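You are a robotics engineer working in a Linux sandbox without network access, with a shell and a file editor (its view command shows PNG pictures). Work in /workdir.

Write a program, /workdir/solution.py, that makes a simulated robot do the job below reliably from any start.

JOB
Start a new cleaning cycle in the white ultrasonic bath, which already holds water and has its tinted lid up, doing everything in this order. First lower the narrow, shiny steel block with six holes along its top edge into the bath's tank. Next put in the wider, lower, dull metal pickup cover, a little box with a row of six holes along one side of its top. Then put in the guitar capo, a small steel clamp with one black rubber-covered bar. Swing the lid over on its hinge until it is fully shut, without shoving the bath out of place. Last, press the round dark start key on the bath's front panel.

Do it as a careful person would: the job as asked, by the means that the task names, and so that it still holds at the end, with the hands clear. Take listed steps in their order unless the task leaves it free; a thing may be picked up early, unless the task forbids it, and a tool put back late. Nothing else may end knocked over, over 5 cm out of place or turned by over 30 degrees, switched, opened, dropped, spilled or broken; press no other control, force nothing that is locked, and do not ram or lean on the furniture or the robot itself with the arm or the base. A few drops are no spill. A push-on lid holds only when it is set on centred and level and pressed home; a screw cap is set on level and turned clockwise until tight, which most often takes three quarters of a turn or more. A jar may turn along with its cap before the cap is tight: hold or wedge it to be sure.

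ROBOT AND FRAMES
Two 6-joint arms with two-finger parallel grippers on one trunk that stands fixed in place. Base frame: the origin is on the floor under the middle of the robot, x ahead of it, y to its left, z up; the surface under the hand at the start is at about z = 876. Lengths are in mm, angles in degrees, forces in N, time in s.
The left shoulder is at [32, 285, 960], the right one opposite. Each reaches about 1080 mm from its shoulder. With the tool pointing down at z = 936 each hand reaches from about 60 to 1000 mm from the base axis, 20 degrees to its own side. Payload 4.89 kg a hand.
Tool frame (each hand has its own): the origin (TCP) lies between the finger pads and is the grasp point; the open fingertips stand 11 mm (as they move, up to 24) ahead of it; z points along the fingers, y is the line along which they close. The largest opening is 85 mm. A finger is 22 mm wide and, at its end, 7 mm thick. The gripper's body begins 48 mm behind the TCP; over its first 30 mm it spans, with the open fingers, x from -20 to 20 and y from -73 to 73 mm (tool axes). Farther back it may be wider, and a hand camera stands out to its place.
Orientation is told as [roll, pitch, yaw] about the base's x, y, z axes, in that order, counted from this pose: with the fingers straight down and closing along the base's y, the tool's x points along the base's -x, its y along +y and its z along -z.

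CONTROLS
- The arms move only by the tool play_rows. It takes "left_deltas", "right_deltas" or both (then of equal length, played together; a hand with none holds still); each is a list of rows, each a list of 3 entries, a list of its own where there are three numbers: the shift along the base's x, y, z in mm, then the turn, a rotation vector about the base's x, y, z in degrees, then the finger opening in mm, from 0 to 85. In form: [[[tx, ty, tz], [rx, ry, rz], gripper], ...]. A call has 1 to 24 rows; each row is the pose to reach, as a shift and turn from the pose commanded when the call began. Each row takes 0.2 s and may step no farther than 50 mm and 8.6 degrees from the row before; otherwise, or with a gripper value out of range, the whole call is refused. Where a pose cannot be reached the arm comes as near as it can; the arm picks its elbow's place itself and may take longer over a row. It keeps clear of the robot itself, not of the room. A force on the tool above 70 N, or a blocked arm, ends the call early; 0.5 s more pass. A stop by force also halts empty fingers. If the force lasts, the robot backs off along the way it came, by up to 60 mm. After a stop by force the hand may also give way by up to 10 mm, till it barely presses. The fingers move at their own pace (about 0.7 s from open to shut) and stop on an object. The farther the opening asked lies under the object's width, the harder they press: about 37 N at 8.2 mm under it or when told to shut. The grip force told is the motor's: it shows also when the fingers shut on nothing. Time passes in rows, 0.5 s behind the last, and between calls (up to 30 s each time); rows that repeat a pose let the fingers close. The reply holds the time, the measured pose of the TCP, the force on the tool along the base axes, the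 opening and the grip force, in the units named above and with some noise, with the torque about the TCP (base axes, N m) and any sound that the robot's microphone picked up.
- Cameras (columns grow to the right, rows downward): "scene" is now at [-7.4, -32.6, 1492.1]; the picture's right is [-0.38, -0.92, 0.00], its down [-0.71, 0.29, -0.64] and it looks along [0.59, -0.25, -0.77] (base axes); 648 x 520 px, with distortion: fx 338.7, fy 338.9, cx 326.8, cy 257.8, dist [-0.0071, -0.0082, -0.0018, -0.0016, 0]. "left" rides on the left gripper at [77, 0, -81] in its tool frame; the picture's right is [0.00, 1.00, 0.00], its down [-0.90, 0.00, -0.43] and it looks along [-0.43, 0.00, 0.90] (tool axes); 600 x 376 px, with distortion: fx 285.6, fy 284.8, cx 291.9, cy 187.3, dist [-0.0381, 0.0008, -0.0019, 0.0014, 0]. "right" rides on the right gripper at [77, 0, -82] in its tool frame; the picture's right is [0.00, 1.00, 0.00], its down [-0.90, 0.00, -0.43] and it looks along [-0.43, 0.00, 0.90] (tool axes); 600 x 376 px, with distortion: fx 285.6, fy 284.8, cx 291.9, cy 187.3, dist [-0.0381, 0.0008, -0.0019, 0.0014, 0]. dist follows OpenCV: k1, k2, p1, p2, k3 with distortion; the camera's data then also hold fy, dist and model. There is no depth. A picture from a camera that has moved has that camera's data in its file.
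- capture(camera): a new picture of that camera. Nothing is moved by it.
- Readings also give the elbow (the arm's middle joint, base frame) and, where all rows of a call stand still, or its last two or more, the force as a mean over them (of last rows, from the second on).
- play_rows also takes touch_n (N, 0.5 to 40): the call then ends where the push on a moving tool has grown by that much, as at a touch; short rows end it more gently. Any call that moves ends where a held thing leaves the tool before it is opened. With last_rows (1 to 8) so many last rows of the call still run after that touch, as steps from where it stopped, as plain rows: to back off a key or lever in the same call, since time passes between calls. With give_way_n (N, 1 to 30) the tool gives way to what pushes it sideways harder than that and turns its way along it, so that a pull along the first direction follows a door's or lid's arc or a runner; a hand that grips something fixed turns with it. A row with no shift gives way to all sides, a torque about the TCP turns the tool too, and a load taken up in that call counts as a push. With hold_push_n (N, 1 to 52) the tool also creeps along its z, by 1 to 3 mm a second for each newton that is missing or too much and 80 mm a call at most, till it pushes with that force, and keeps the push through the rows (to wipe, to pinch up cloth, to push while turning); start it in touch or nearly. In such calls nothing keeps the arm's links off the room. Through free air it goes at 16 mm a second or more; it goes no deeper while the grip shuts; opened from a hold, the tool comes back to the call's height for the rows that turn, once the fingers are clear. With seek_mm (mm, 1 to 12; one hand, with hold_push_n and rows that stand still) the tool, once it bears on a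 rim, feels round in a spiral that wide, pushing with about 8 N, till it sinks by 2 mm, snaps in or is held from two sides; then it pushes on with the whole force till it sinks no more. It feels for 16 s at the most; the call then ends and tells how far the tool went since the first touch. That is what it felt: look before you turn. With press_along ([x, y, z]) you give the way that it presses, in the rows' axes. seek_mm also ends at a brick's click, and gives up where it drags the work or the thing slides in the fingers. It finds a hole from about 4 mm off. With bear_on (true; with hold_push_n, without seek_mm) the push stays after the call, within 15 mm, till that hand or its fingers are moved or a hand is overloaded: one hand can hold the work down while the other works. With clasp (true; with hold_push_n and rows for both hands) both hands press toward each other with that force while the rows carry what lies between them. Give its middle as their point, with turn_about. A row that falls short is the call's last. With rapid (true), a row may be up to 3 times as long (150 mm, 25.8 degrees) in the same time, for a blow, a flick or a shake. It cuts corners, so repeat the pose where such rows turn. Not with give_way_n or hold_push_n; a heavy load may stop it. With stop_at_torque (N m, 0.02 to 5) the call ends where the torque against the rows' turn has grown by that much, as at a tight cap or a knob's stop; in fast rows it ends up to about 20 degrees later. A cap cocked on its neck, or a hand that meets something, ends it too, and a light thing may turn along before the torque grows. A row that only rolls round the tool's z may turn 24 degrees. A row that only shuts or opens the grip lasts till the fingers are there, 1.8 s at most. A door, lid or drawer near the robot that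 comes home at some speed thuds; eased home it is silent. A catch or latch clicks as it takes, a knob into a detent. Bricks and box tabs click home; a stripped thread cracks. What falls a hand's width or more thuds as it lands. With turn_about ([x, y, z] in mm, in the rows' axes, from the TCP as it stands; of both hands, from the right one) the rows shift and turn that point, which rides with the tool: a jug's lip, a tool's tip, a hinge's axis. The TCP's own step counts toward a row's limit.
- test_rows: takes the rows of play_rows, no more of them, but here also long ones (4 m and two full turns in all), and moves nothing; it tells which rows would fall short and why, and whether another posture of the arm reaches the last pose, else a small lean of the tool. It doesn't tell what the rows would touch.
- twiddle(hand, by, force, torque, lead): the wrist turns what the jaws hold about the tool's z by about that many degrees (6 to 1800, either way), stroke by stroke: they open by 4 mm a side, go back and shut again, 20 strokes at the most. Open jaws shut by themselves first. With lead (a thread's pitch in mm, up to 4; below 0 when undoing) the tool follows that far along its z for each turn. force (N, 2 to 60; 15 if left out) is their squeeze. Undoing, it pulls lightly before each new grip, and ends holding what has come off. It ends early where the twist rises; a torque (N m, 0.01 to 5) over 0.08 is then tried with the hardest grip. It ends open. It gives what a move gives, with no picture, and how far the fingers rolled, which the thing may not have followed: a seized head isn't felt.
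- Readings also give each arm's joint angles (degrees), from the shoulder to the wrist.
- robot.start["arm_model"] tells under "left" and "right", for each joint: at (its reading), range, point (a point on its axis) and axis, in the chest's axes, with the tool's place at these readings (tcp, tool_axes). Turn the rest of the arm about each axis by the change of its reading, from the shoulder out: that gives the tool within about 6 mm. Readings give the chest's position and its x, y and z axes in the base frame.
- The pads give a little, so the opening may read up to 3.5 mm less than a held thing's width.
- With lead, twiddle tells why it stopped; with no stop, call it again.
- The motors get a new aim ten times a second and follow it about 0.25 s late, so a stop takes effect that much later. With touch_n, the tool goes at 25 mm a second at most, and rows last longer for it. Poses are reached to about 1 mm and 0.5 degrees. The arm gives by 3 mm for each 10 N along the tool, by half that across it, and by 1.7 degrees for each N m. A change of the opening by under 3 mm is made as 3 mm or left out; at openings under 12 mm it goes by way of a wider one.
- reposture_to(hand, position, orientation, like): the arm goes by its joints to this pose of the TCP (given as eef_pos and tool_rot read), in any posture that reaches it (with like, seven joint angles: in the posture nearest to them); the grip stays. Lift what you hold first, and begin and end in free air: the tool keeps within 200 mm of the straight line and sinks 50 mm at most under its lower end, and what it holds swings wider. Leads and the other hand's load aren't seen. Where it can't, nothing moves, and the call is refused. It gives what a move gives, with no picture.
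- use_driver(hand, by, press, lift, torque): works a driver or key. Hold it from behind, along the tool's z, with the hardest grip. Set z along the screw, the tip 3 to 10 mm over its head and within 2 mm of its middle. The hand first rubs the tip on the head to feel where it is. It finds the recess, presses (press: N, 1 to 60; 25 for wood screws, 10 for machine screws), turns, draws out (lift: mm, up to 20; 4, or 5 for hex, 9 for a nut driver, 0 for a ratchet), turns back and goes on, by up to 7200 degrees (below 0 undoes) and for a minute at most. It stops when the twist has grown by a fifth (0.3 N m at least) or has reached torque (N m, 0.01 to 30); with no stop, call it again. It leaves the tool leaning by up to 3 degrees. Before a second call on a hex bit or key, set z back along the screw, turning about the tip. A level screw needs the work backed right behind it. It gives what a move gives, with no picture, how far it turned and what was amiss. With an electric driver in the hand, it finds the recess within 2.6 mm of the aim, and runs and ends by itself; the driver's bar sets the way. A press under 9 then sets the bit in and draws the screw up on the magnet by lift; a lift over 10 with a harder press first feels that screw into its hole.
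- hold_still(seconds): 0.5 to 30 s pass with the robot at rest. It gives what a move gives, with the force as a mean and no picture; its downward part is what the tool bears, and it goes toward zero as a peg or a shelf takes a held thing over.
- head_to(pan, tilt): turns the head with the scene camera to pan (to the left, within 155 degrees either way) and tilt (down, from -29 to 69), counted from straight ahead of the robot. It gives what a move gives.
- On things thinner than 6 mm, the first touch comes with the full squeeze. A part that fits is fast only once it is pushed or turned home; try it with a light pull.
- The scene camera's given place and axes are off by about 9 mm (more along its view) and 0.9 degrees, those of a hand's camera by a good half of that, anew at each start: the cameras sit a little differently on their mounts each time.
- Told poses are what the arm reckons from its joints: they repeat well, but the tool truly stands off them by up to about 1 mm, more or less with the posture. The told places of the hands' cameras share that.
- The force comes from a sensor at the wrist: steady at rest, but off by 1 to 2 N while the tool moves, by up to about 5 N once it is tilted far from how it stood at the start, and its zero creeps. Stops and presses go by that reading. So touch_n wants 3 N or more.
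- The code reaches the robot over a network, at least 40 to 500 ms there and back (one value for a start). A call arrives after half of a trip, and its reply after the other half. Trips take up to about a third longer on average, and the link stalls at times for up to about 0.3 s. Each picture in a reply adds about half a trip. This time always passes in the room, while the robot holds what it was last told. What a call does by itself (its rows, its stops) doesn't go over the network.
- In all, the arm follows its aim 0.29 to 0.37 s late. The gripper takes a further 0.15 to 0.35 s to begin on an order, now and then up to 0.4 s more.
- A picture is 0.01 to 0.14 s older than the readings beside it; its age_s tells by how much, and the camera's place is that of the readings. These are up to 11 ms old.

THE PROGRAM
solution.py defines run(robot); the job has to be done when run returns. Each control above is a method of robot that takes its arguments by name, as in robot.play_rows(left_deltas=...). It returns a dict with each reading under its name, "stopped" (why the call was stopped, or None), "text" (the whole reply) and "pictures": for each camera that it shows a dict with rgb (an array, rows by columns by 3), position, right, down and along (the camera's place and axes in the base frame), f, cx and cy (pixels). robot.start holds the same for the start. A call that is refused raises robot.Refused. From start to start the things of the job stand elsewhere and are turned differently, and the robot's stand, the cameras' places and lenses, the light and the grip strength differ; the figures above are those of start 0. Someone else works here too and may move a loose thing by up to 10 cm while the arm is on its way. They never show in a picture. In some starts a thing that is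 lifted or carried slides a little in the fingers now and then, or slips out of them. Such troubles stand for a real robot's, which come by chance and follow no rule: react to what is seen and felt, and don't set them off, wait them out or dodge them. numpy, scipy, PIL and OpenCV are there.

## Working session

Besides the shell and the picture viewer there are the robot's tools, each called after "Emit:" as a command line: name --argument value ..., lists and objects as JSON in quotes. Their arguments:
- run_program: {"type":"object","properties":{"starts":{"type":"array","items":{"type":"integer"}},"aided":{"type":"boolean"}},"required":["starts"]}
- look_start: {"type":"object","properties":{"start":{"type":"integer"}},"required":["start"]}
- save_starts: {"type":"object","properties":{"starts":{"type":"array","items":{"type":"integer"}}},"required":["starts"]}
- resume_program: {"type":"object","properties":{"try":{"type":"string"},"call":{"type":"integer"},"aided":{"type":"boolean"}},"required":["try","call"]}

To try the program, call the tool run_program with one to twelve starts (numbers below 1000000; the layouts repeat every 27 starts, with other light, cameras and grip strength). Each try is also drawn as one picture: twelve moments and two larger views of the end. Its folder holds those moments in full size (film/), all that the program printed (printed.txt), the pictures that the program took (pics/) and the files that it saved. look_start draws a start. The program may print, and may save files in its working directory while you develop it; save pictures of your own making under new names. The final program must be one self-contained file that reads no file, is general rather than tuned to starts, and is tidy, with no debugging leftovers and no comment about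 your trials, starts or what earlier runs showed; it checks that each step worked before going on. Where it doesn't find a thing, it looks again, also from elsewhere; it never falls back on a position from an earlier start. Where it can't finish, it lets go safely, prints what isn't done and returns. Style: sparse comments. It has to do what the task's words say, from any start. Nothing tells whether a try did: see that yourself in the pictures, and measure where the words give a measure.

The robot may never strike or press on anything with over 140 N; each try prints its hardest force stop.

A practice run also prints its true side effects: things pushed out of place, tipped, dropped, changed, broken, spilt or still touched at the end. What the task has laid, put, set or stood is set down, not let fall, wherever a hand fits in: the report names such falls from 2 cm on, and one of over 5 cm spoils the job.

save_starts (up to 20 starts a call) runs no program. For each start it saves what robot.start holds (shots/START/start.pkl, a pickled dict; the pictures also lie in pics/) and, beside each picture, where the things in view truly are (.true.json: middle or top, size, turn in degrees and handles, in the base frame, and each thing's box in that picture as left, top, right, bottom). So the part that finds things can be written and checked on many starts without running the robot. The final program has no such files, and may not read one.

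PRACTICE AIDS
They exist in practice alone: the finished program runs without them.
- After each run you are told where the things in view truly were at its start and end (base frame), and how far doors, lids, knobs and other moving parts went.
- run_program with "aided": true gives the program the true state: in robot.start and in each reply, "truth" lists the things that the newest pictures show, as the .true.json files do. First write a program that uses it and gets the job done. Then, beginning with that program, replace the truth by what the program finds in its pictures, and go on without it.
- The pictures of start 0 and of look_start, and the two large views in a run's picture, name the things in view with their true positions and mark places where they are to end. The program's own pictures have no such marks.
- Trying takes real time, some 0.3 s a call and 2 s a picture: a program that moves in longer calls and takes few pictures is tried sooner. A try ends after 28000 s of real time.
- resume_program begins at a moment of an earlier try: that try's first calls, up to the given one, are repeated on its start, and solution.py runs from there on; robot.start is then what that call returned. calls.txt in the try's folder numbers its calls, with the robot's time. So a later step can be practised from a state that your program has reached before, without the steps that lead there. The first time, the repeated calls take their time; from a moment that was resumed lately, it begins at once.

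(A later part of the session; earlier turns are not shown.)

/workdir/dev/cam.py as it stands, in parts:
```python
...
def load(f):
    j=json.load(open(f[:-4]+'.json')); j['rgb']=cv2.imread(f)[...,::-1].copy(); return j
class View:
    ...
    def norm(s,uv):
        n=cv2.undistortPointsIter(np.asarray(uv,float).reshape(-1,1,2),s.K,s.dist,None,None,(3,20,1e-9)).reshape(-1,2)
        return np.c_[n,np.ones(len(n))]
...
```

```bash
cd /workdir; ls; ls dev runs; wc -l dev/*.py; cat dev/motion.py
```

```text
dev
pics
runs
shots
solution.py
start0
v
dev:
aided1.py
ba.py
base.py
cam.py
grip.py
kin.py
mont.py
motion.py
ov1.py
ov2.py
ov3.py
show.py
summ.py
summ2.py
tile.py

runs:
003_start1
004_start1
005_start0
006_start11
006_start19
006_start2
006_start22
006_start3
006_start7
  162 dev/aided1.py
   35 dev/ba.py
   33 dev/base.py
   37 dev/cam.py
   17 dev/grip.py
   39 dev/kin.py
   10 dev/mont.py
  137 dev/motion.py
   21 dev/ov1.py
   17 dev/ov2.py
   29 dev/ov3.py
   15 dev/show.py
   14 dev/summ.py
   12 dev/summ2.py
   13 dev/tile.py
  591 total
import pickle
import numpy as np
from scipy.spatial.transform import Rotation

DOWN = np.diag([-1.0, 1.0, -1.0])
UP = np.array([0.0, 0.0, 1.0])


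def turn(vector):
    return Rotation.from_rotvec(np.radians(vector)).as_matrix()


def turn_vector(matrix):
    return np.degrees(Rotation.from_matrix(matrix).as_rotvec())


def about_z(angle):
    return turn([0, 0, angle])


def wrap(angle, period=360):
    return (angle + period / 2) % period - period / 2


def attitude(yaw, lean, roll=0.0):
    return Rotation.from_euler("xyz", [roll, -lean, yaw], degrees=True).as_matrix() @ DOWN


def pose(point, yaw=0.0, lean=0.0):
    return np.array([*point, yaw, lean, 0.0], float)


def shifted(p, shift):
    return np.r_[p[:3] + shift, p[3:]]


def tip_length(opening):
    return 23.7 - 57 * (1 - np.sqrt(1 - ((opening / 2 - 6) / 57) ** 2))


class Kinematics:
    def __init__(self, start, side):
        model, used = start["arm_model"][side], [0, 1, 3, 4, 5, 6]
        chest = np.array(start["chest position"])
        self.home = np.array(model["at"])[used]
        self.limits = np.array(model["range"])[used]
        self.points = np.array(model["point"])[used] + chest
        self.axes = np.array(model["axis"])[used]
        self.axes /= np.linalg.norm(self.axes, axis=1)[:, None]
        self.tcp = np.array(model["tcp"]) + chest
        self.tool = np.array(model["tool_axes"]).T

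    def forward(self, joints):
        steps = Rotation.from_rotvec(self.axes * np.radians(joints - self.home)[:, None]).as_matrix()
        R, t, points, axes = np.eye(3), np.zeros(3), [], []
        for point, axis, step in zip(self.points, self.axes, steps):
            points.append(R @ point + t)
            axes.append(R @ axis)
            t = t + R @ (point - step @ point)
            R = R @ step
        return R @ self.tcp + t, R @ self.tool, np.array(points), np.array(axes)

    def solve(self, target):
        joints = self.home.copy()
        here = self.forward(joints)
        first = np.r_[here[0], 0, 0, 0]
        for share in np.r_[np.linspace(0, 1, 14)[1:], np.ones(25)]:
            aim = first + share * (target - first)
            tcp, tool, points, axes = self.forward(joints)
            error = np.r_[aim[:3] - tcp, 300 * np.radians(turn_vector(attitude(*aim[3:]) @ tool.T))]
            if share == 1 and np.linalg.norm(error) < 0.2:
                return joints
            J = np.vstack([np.cross(axes, tcp - points).T, 300 * axes.T])
            step = np.degrees(J.T @ np.linalg.solve(J @ J.T + 100 * np.eye(6), error))
            joints = np.clip(joints + step / max(1, np.abs(step).max() / 25), *self.limits.T)
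        return None

    def margin(self, target):
        joints = self.solve(target)
        if joints is None:
            return -1.0
        return np.minimum(joints - self.limits[:, 0], self.limits[:, 1] - joints).min()


class Hand:
    def __init__(self, robot, side):
        self.robot, self.side, self.reading = robot, side, robot.start
        self.arm = Kinematics(robot.start, side)
        self.pose = np.zeros(6)
        self.pose = self.measured()
        self.opening = 85.0
        self.log = []

    def read(self, name):
        return np.array(self.reading[f"{self.side}_{name}"], float)

    def measured(self):
        roll, pitch, yaw = self.read("tool_rot")
        return np.r_[self.read("eef_pos"), self.pose[3] + wrap(yaw - self.pose[3]), -pitch, roll]

    def play(self, poses, **options):
        start, R = self.pose, attitude(*self.pose[3:])
        rows = [[(p[:3] - start[:3]).tolist(), turn_vector(attitude(*p[3:]) @ R.T).tolist(), float(self.opening)]
                for p in poses]
        self.reading = self.robot.play_rows(**{self.side + "_deltas": rows}, **options)
        stopped = self.reading["stopped"]
        self.pose = poses[-1].copy()
        error = self.measured() - self.pose
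        heard = [l for l in self.reading["text"].split("\n") if l.startswith("heard")]
        print(f"{self.reading['t']:6.1f}", self.side[0], np.round(self.pose, 1), "err", np.round(error, 1), self.read("wrist_force"),
              self.read("grip_width"), self.read("grasp_force"), (stopped or "")[:200], *heard)
        if stopped or np.abs(error).max() > 4:
            self.pose = self.measured()
            return False
        return True

    def move(self, *targets, speed=180.0, touch=None):
        knots = np.array([self.pose, *targets])
        steps = np.diff(knots, axis=0)
        times = np.maximum(np.linalg.norm(steps[:, :3], axis=1) / speed, np.linalg.norm(steps[:, 3:], axis=1) / 36)
        path = []
        for knot, step, time in zip(knots, steps, times):
            count = max(1, int(np.ceil(time / 0.2)))
            path += [knot + step * (i + 1) / count for i in range(count)]
        options = {"touch_n": touch} if touch else {}
        return all(self.play(path[i:i + 22], **options) for i in range(0, len(path), 22))

    def grip(self, opening):
        self.opening = opening
        self.play([self.pose] * 3)
        return float(self.read("grip_width"))

    def snap(self, tag, camera=None):
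        r = self.robot.capture(camera=camera or self.side)
        self.log.append(dict(tag=tag, camera=camera or self.side, pic=r["pictures"][camera or self.side], truth=r.get("truth"),
                             pose=self.pose.copy(), reading={k: v for k, v in self.reading.items() if k not in ("pictures", "truth", "text")}))
        return r
```

```bash
cd /workdir; cat dev/aided1.py; cat dev/cam.py dev/show.py
```

```text
TABLE = 876.0
KNOWN = {}

def note(r):
    for t in r.get("truth") or []:
        KNOWN[t["name"]] = t

def show(name):
    t = KNOWN[name]; print("   TRUE", name, t["centre"], t.get("yaw"), t.get("tilt"), t.get("foot_top_z"), t.get("now"))

def look(h, tag, name=None, camera=None):
    note(h.snap(tag, camera))
    if name: show(name)

def corner(opening, lean):
    return attitude(0, lean) @ [11, 0, tip_length(opening)]

def bath_frame():
    t = KNOWN["ultrasonic bath"]
    return np.array([*t["centre"][:2], TABLE]), t["yaw"] + 90

def at_bath(point, lean, yaw=0):
    c, a = bath_frame()
    return pose(c + about_z(a) @ point, a + yaw, lean)

SPEC = {"tremolo block": dict(width=14, bite=25, slot=50, back=5), "pickup cover": dict(width=38, bite=7, slot=-8, back=5),
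        "capo": dict(width=40, bite=1.5, slot=5, back=5)}

def grasp_for(h, name, lean):
    t = KNOWN[name]; s = SPEC[name]
    c = np.array([*t["centre"][:2], t["foot_top_z"][0]]); axis = t["yaw"]
    mid = c
    if name == "capo":
        axis = axis - 8
        o = c + about_z(t["yaw"]) @ [-2.5, 5.7, 0]
        mid = o + about_z(axis) @ [5.3, -1.45, 0]
        c = o + about_z(axis) @ [-2, -1.45, 0]
    best = None
    for yaw in (wrap(axis), wrap(axis + 180)):
        back = s["back"] * min(1, lean / 20)
        p = c + about_z(yaw) @ ([-back, 0, s["bite"]] - (corner(s["width"], lean) if lean else [0, 0, -tip_length(s["width"])]) * np.array([1, 1, 1.]))
        g = pose(p, yaw, lean)
        m = min(h.arm.margin(g), h.arm.margin(shifted(g, [0, 0, 80])))
        score = min(m, 25) * 20 - abs(yaw)
        if best is None or score > best[0]:
            best = score, g, about_z(-yaw) @ (mid - p), m
    print("grasp", name, np.round(best[1], 1), np.round(best[2], 1), best[3])
    return best[1], best[2]

def pick(h, name, lean):
    s = SPEC[name]
    for attempt in range(4):
        g, off = grasp_for(h, name, lean)
        h.opening = 85
        top = pose([g[0], g[1], 1060], g[3] * 0, 0)
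        h.move(top); look(h, "far " + name, name)
        g, off = grasp_for(h, name, lean)
        h.opening = s["width"] + 18
        h.move(shifted(g, [0, 0, 100])); look(h, "hover " + name, name)
        g, off = grasp_for(h, name, lean)
        h.move(shifted(g, [0, 0, 45])); look(h, "near " + name, name)
        g2, off = grasp_for(h, name, lean)
        if np.abs(g2 - g).max() > 3: continue
        h.move(g, speed=25, touch=5); look(h, "down " + name, name)
        w = h.grip(0)
        ok = h.move(shifted(g, [0, 0, 50]), speed=80); look(h, "lifted " + name, name)
        if abs(h.read("grip_width") - s["width"]) < 5: return off
        h.grip(s["width"] + 18); h.move(shifted(g, [0, 0, 120])); look(h, "lost " + name, name)
    raise RuntimeError("no pick")

def put(h, name):
    s = SPEC[name]
    for lean in range(23, 33):
        if h.arm.margin(at_bath([-3, s["slot"], 113 + s["bite"] + 26], lean)) > 8: break
    for attempt in range(3):
        off = pick(h, name, lean)
        over = at_bath(np.array([0, s["slot"], 113]) - off, lean)
        front = at_bath(np.array([-140, s["slot"], 125]) - off, lean)
        mid = h.pose + 0.45 * (front - h.pose); mid[3:] = front[3:]
        ok = h.move(mid, front); look(h, "front " + name, name); show("ultrasonic bath")
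        if abs(h.read("grip_width") - s["width"]) > 5:
            look(h, "lost " + name, name); look(h, "lost " + name, name, "scene"); h.move(shifted(h.pose, [0, 0, 100])); look(h, "lost " + name, name); continue
        over = at_bath(np.array([0, s["slot"], 113]) - off, lean)
        h.move(over, speed=100); look(h, "over " + name, name)
        h.move(shifted(over, [0, 0, -55]), speed=25, touch=4)
        h.move(shifted(over, [0, 0, -66]), speed=8, touch=3)
        h.grip(s["width"] + 5); look(h, "open " + name, name)
        if name == "pickup cover":
            h.move(shifted(h.pose, [0, 0, 18]), speed=40)
            h.grip(0)
            tip = corner(0, lean)
            h.move(at_bath(np.array([-7, 24, 50 + 26]) - tip, lean), speed=40, touch=4)
            h.move(at_bath(np.array([-7, 24, 50 + 6]) - tip, lean), speed=25, touch=4)
            h.move(at_bath(np.array([-7, -23, 50 + 6]) - tip, lean), speed=20, touch=3.5)
            h.move(at_bath(np.array([-7, -16, 50 + 12]) - tip, lean), speed=40)
        up = h.pose.copy(); up[2] = over[2] - s["bite"] + 2
        h.move(up, speed=60)
        h.opening = 85
        h.move(at_bath([-25, 0, 185], 36)); look(h, "tank " + name, name); show("bath lid"); show("ultrasonic bath")
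        h.move(at_bath([-250, 0, 200], 20))
        return
    raise RuntimeError("no put")

def survey(h, x, y):
    for dx, dy, z, yaw, lean in [(0, 0, 1150, 0, 0), (-40, 60, 1100, -70, 0), (60, -40, 1080, 0, -30), (0, -60, 1120, 70, 10)]:
        h.move(pose([x + dx, y + dy, z], yaw, lean)); look(h, "survey")

def job(robot, L, R):
    note(robot.start)
    R.move(pose([400, -430, 1250]))
    survey(R, 430, -430)
    R.move(pose([400, -520, 1200]))
    survey(L, 420, 100)
    L.move(at_bath([-250, 0, 220], 20)); look(L, "bath far")
    L.move(at_bath([-110, 0, 190], 30)); look(L, "bath near")
    L.move(at_bath([-250, 0, 220], 20))
    put(L, "tremolo block")
    put(L, "pickup cover")
    L.move(pose([480, 250, 1150]))
    for attempt in range(3):
        off = pick(R, "capo", 0)
        R.move(shifted(R.pose, [0, 0, 40]))
        yaw = 0 if abs(R.pose[3]) < 120 else 0
        spot = pose(np.array([380, -60, TABLE]) - about_z(yaw) @ off, yaw, 0)
        R.move(shifted(spot, [0, 0, 70]), shifted(spot, [0, 0, 12])); look(R, "relay", "capo")
        if R.read("grip_width") < 20:
            R.move(shifted(R.pose, [0, 0, 100])); look(R, "lost capo", "capo", "scene"); continue
        R.move(shifted(spot, [0, 0, -3]), speed=10, touch=3)
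        R.grip(56); R.move(shifted(spot, [0, 0, 100])); look(R, "relayed", "capo")
        R.move(pose([400, -520, 1200]))
        break
    put(L, "capo")
    # lid
    L.opening = 0
    for lean in range(45, 70, 2):
        tip = corner(0, lean)
        arc = lambda a, r: at_bath(np.array([68 - r * np.cos(np.radians(a)), 58, 108 + r * np.sin(np.radians(a))]) - tip, lean)
        if L.arm.margin(arc(88, 150)) > 8 and L.arm.margin(arc(90, 120)) > 8: break
    print("lid lean", lean)
    L.move(at_bath([-120, 58, 280], lean)); look(L, "lid", "bath lid")
    L.move(arc(65, 165), arc(88, 150), arc(90, 120)); look(L, "lid", "bath lid")
    L.move(*[arc(a, 118) for a in range(80, 5, -10)], speed=50); look(L, "lid", "bath lid")
    L.move(arc(-2, 118), speed=6, touch=3); look(L, "lid", "bath lid"); print(L.pose[2] + tip[2] - TABLE)
    L.move(shifted(L.pose, [0, 0, 30]), at_bath([-110, 0, 190], 30)); look(L, "lid shut", "bath lid")
    edge = attitude(0, 45) @ [-11, 0, tip_length(0)]
    L.move(at_bath([-170, -30, 130], 45)); look(L, "key", "start key")
    key = lambda x: at_bath(np.array([x, -50, 26]) - edge, 45)
    L.move(key(-100), key(-75), speed=60)
    for x in (-70, -68.5, -67):
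        L.move(key(x), speed=5); L.reading = robot.hold_still(seconds=.5); note(L.reading); print(x, L.read("wrist_force")); show("start key"); show("ultrasonic bath")
    look(L, "key", "start key")
    L.move(key(-100), at_bath([-170, -30, 130], 45)); look(L, "key after", "start key")

def run(robot):
    np.set_printoptions(suppress=True, linewidth=200)
    L, R = Hand(robot, "left"), Hand(robot, "right")
    R.log = L.log
    try:
        job(robot, L, R)
    finally:
        pickle.dump(dict(start=robot.start, log=L.log), open("log.pkl", "wb"))
import numpy as np, cv2, json, glob
from scipy.spatial.transform import Rotation as Rot
from scipy.optimize import least_squares
def rot(v): return Rot.from_rotvec(np.radians(v)).as_matrix()
def load(f):
    j=json.load(open(f[:-4]+'.json')); j['rgb']=cv2.imread(f)[...,::-1].copy(); return j
class View:
    def __init__(s,pic,fix=np.zeros(6)):
        s.pic=pic; s.rgb=pic['rgb']
        s.K=np.array([[pic['f'],0,pic['cx']],[0,pic.get('fy',pic['f']),pic['cy']],[0,0,1.]]); s.dist=np.array(pic.get('dist',[0]*5),float)
        A=np.array([pic['right'],pic['down'],pic['along']],float).T
        u,_,vt=np.linalg.svd(A); s.A0=u@vt; s.p0=np.array(pic['position'],float); s.set(fix)
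    def set(s,fix):
        s.A=s.A0@rot(fix[3:6]); s.p=s.p0+s.A0@fix[:3]; return s
    def proj(s,P):
        P=np.asarray(P,float); c=(P-s.p)@s.A
        z=np.maximum(c[...,2],1e-3); x=c[...,0]/z; y=c[...,1]/z
        r2=np.minimum(x*x+y*y,4); k1,k2,p1,p2,k3=s.dist
        m=1+r2*(k1+r2*(k2+r2*k3))
        u=x*m+2*p1*x*y+p2*(r2+2*x*x); v=y*m+p1*(r2+2*y*y)+2*p2*x*y
        return np.stack([u*s.K[0,0]+s.K[0,2],v*s.K[1,1]+s.K[1,2]],-1)
    def norm(s,uv):
        n=cv2.undistortPointsIter(np.asarray(uv,float).reshape(-1,1,2),s.K,s.dist,None,None,(3,20,1e-9)).reshape(-1,2)
        return np.c_[n,np.ones(len(n))]
    def rays(s,uv): return s.norm(uv)@s.A.T
    def on(s,uv,z):
        d=s.rays(uv); return s.p+d*((z-s.p[2])/d[:,2])[:,None]
    def ortho(s,c,half,res,z):
        n=int(2*half/res); g=(np.arange(n)-(n-1)/2)*res
        X,Y=np.meshgrid(c[0]+g,c[1]+g)
        uv=s.proj(np.stack([X,Y,np.full_like(X,z)],-1)).astype(np.float32)
        return cv2.remap(s.rgb,uv[...,0],uv[...,1],cv2.INTER_CUBIC)
def tri(views,uvs):
    A=np.zeros((3,3));b=np.zeros(3)
    for v,uv in zip(views,uvs):
        d=v.rays([uv])[0]; d/=np.linalg.norm(d); M=np.eye(3)-np.outer(d,d); A+=M; b+=M@v.p
    P=np.linalg.solve(A,b); return P,[np.round(v.proj(P)-uv,1) for v,uv in zip(views,uvs)]
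import sys,pickle,cv2,numpy as np,re
def show(runs,pat,cols=3,sc=1.,out='v/a.jpg',flip=False):
    ims=[]
    for run in runs:
      L=pickle.load(open(f'{run}/log.pkl','rb'))['log']
      for i,e in enumerate(L):
        if re.search(pat,e['tag']):
            im=e['pic']['rgb'][...,::-1].copy(); im=cv2.resize(im,None,fx=sc,fy=sc,interpolation=cv2.INTER_CUBIC if sc>1 else cv2.INTER_AREA)
            cv2.putText(im,f"{run.split('/')[-1]} {i} {e['tag']}",(5,15),0,.5,(0,255,255),1); ims.append(im)
    h=max(i.shape[0] for i in ims);w=max(i.shape[1] for i in ims)
    M=np.zeros((h*((len(ims)+cols-1)//cols),w*cols,3),np.uint8)
    for k,i in enumerate(ims): M[k//cols*h:k//cols*h+i.shape[0],k%cols*w:k%cols*w+i.shape[1]]=i
    cv2.imwrite(out,M,[1,90])
if __name__=='__main__':
    show(sys.argv[5:],sys.argv[1],int(sys.argv[2]),float(sys.argv[3]),sys.argv[4])
```

```bash
cd /workdir; grep -n -i "slip\|left the\|slid\|thud" runs/00[56]*/printed.txt | cut -c1-260 | head -40; python dev/show.py '(far|hover|near|down) capo' 3 1 v/a.jpg runs/006_start3; grep -n "capo" runs/006_start3/printed.txt | head -20
```

```text
runs/005_start0/printed.txt:152: 196.1 l [ 951.6  148.  1105.     0.    45.     0. ] err [ 0.2  0.4 -0.3  0.   0.  -0.1] [ 0.8  0.4 -0.4] 0.0 26.3  heard: thud
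runs/006_start11/printed.txt:140: 213.8 l [ 905.7   98.  1041.7    0.    47.     0. ] err [-0.4 -1.6  0.8  0.1  0.2  0.1] [-0.1  0.7 -0.5] 0.0 32.4  heard: thud
runs/006_start2/printed.txt:140: 198.3 l [ 924.2  133.2 1041.4  -12.    49.     0. ] err [-1.3 -6.3  2.2 -0.4  0.2 -0.1] [-0.9  1.4  1.5] 0.0 24.0  heard: thud
runs/006_start7/printed.txt:140: 189.5 l [ 894.8  404.1 1042.     6.    45.     0. ] err [-0.5  0.1  0.1  0.   0.2  0.1] [0.9 1.2 0.3] 0.0 33.8  heard: thud
81:grasp capo [ 628.5 -838.3  903.5   82.     0.     0. ] [ -7.3   0.  -23.5] 45.69604667887958
83:   TRUE capo [624.0, -843.0, 885.0] -90.0 0 [880.0, 890.0] None
84:grasp capo [ 628.5 -838.3  903.5   82.     0.     0. ] [ -7.3   0.  -23.5] 45.69604667887958
86:   TRUE capo [624.0, -843.0, 885.0] -90.0 0 [880.0, 890.0] None
87:grasp capo [ 628.5 -838.3  903.5   82.     0.     0. ] [ -7.3   0.  -23.5] 45.69604667887958
89:   TRUE capo [624.0, -843.0, 885.0] -90.0 0 [880.0, 890.0] None
90:grasp capo [ 628.5 -838.3  903.5   82.     0.     0. ] [ -7.3   0.  -23.5] 45.69604667887958
92:   TRUE capo [624.0, -843.0, 885.0] -90.0 0 [880.0, 890.0] None
95:   TRUE capo [624.0, -843.0, 885.0] -90.0 0 [880.0, 890.0] None
98:   TRUE capo [624.0, -843.0, 885.0] -90.0 0 [880.0, 890.0] None
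99:grasp capo [ 628.5 -838.3  903.5   82.     0.     0. ] [ -7.3   0.  -23.5] 45.69604667887958
101:   TRUE capo [624.0, -843.0, 885.0] -90.0 0 [880.0, 890.0] None
102:grasp capo [ 628.5 -838.3  903.5   82.     0.     0. ] [ -7.3   0.  -23.5] 45.69604667887958
104:   TRUE capo [624.0, -843.0, 885.0] -90.0 0 [880.0, 890.0] None
105:grasp capo [ 628.5 -838.3  903.5   82.     0.     0. ] [ -7.3   0.  -23.5] 45.69604667887958
107:   TRUE capo [624.0, -843.0, 885.0] -90.0 0 [880.0, 890.0] None
108:grasp capo [ 628.5 -838.3  903.5   82.     0.     0. ] [ -7.3   0.  -23.5] 45.69604667887958
110:   TRUE capo [624.0, -843.0, 885.0] -90.0 0 [880.0, 890.0] None
113:   TRUE capo [624.0, -843.0, 885.0] -90.0 0 [880.0, 890.0] None
116:   TRUE capo [624.0, -843.0, 885.0] -90.0 0 [880.0, 890.0] None
```

View /workdir/v/a.jpg

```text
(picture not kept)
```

```bash
cd /workdir; cat > dev/near.py <<'E'
import json,glob,numpy as np
for s in range(27):
    T={}
    for f in glob.glob(f'shots/{s}/pics/*.true.json'):
        j=json.load(open(f))
        for t in (j if isinstance(j,list) else j.get('things',j.get('truth',[]))): T[t['name']]=t
    if s==3:
        for n,t in T.items():
            if np.hypot(t['centre'][0]-624,t['centre'][1]+843)<200: print({k:v for k,v in t.items() if k!='box'})
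        print(sorted(T))
    out=[]
    for n in ('tremolo block','pickup cover','capo'):
        if n not in T: out.append(n+' unseen'); continue
        c=np.array(T[n]['centre'][:2]); L=[]
        for m,t in T.items():
            if m==n or 'size' not in t or 'foot_top_z' not in t: continue
            a=np.radians(t.get('yaw',0)); d=c-np.array(t['centre'][:2]); l=np.array([d[0]*np.cos(a)+d[1]*np.sin(a),-d[0]*np.sin(a)+d[1]*np.cos(a)])
            g=np.linalg.norm(np.maximum(np.abs(l)-np.array(t['size'][:2])/2,0)); h=t['foot_top_z'][1]-876
            if g<75+h*.3 and h>6: L.append(f"{m[:9]}:{g:.0f}/h{h:.0f}")
        out.append(f"{n[:4]}({c[0]:.0f},{c[1]:.0f},{T[n]['yaw']:.0f}) "+' '.join(L))
    print(s,' | '.join(out))
E
python dev/near.py; for r in runs/006*; do echo $r; grep "TRUE pickup cover" $r/printed.txt | tail -1; grep "TRUE capo" $r/printed.txt | tail -1; grep "TRUE ultra" $r/printed.txt | tail -1; done
```

```text
0 trem(361,127,-58)  | pick(513,-59,-120)  | capo(472,-778,54) 
1 trem(451,295,23) oiling ti:55/h12 | pick(417,80,39)  | capo(596,-909,-77) 
2 trem(361,-90,-90)  | pick(373,253,94)  | capo(567,-721,173) 
{'name': 'capo', 'centre': [624.0, -843.0, 885.0], 'size': [74.0, 49.0, 10.0], 'yaw': -90.0, 'tilt': 0, 'foot_top_z': [880.0, 890.0]}
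['bath lid', 'capo', 'guitar neck', 'pickup cover', 'start key', 'tremolo block', 'ultrasonic bath']
3 trem(331,-140,40) pickup co:80/h18 | pick(308,-28,48)  | capo(624,-843,-90) 
4 trem(361,-147,11)  | pick(449,237,58) oiling ti:57/h12 | capo(617,-660,91) 
5 trem(359,9,-122) pickup co:74/h18 | pick(263,-49,-108) tremolo b:78/h36 | capo(480,-726,-120) 
6 trem(439,-76,-125)  | pick(428,289,21)  | capo(674,-843,-90) 
7 trem(361,82,86)  | pick(278,336,-125)  | capo(419,-472,-172) 
8 trem(447,230,5) pickup co:50/h18 | pick(451,161,1) tremolo b:62/h36 | capo(453,-485,21) 
9 trem(335,191,-166)  | pick(447,-60,-92)  | capo(462,-706,58) 
10 trem(355,12,-123)  | pick(419,223,-66)  | capo(624,-843,-90) 
11 trem(427,-255,-78)  | pick(345,144,-6)  | capo(517,-772,103) 
12 trem(287,-61,-102)  | pick(375,272,-37)  | capo(672,-677,91) 
13 trem(430,-119,-147)  | pick(486,34,86)  | capo(497,-809,-169) 
14 trem(336,-79,162)  | pick(264,278,-114)  | capo(624,-843,-90) 
15 trem(301,-56,104)  | pick(410,332,-43)  | capo(534,-720,172) 
16 trem(400,134,140)  | pick(317,-30,81)  | capo(555,-653,-175) 
17 trem(281,-77,138)  | pick(371,139,70)  | capo(507,-749,170) 
18 trem(278,31,121)  | pick(365,-196,50)  | capo(496,-747,-161) 
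19 trem(335,20,82)  | pick(338,-111,168)  | capo(624,-943,-90) 
20 trem(330,133,-97)  | pick(439,-62,70)  | capo(624,-793,-90) 
21 trem(433,63,24)  | pick(373,-93,144)  | capo(534,-721,-64) 
22 trem(235,366,111)  | pick(293,178,-179)  | capo(401,-499,-34) 
23 trem(262,12,111)  | pick(469,11,46) guitar ne:74/h30 | capo(624,-780,99) 
24 trem(359,-204,-85)  | pick(262,16,156)  | capo(624,-893,-90) 
25 trem(275,15,-25)  | pick(467,-30,-103)  | capo(671,-695,173) 
26 trem(314,-103,103)  | pick(446,243,135) oiling ti:60/h12 | capo(517,-684,4) 
runs/006_start11
   TRUE pickup cover [963.0, -8.0, 934.0] 9.0 0 [925.0, 943.0] None
   TRUE capo [963.0, 47.0, 930.0] -171.0 0 [925.0, 935.0] None
   TRUE ultrasonic bath [960.0, 40.0, 929.0] -90.0 0 [876.0, 981.0] None
runs/006_start19
   TRUE pickup cover [914.0, -58.0, 934.0] -169.0 0 [925.0, 943.0] None
   TRUE capo [624.0, -943.0, 885.0] -90.0 0 [880.0, 890.0] None
   TRUE ultrasonic bath [910.0, -10.0, 929.0] -90.0 0 [876.0, 981.0] None
runs/006_start2
   TRUE pickup cover [960.0, 17.0, 934.0] -1.0 0 [925.0, 943.0] None
   TRUE capo [970.0, 74.0, 930.0] 177.0 0 [925.0, 935.0] None
   TRUE ultrasonic bath [966.0, 65.0, 929.0] -102.0 0 [876.0, 981.0] None
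runs/006_start22
runs/006_start3
   TRUE pickup cover [914.0, 42.0, 934.0] 10.0 0 [925.0, 943.0] None
   TRUE capo [624.0, -843.0, 885.0] -90.0 0 [880.0, 890.0] None
   TRUE ultrasonic bath [910.0, 90.0, 929.0] -90.0 0 [876.0, 981.0] None
runs/006_start7
   TRUE pickup cover [962.0, 304.0, 934.0] 15.0 0 [925.0, 943.0] None
   TRUE capo [955.0, 362.0, 930.0] -166.0 0 [925.0, 935.0] None
   TRUE ultrasonic bath [954.0, 352.0, 929.0] -84.0 0 [876.0, 981.0] None
```

```bash
cd /workdir; ls shots/3/pics runs/006_start3 runs/006_start3/film | head -50; python - <<'E'
import cv2,numpy as np
a=[cv2.resize(cv2.imread(f'shots/{s}/pics/000_scene.png'),None,fx=1.4,fy=1.4,interpolation=cv2.INTER_CUBIC) for s in (3,22)]
cv2.imwrite('v/a.jpg',np.hstack(a))
E
python dev/show.py 'survey' 4 .75 v/b.jpg runs/006_start3 runs/006_start22
```

```text
runs/006_start3:
calls.txt
film
film.png
log.pkl
pics
printed.txt
solution.py

runs/006_start3/film:
00_0s.png
01_14s.png
02_33s.png
03_48s.png
04_69s.png
05_84s.png
06_105s.png
07_117s.png
08_138s.png
09_156s.png
10_186s.png
11_198s.png

shots/3/pics:
000_left.json
000_left.png
000_left.true.json
000_right.json
000_right.png
000_right.true.json
000_scene.json
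000_scene.png
000_scene.true.json
```

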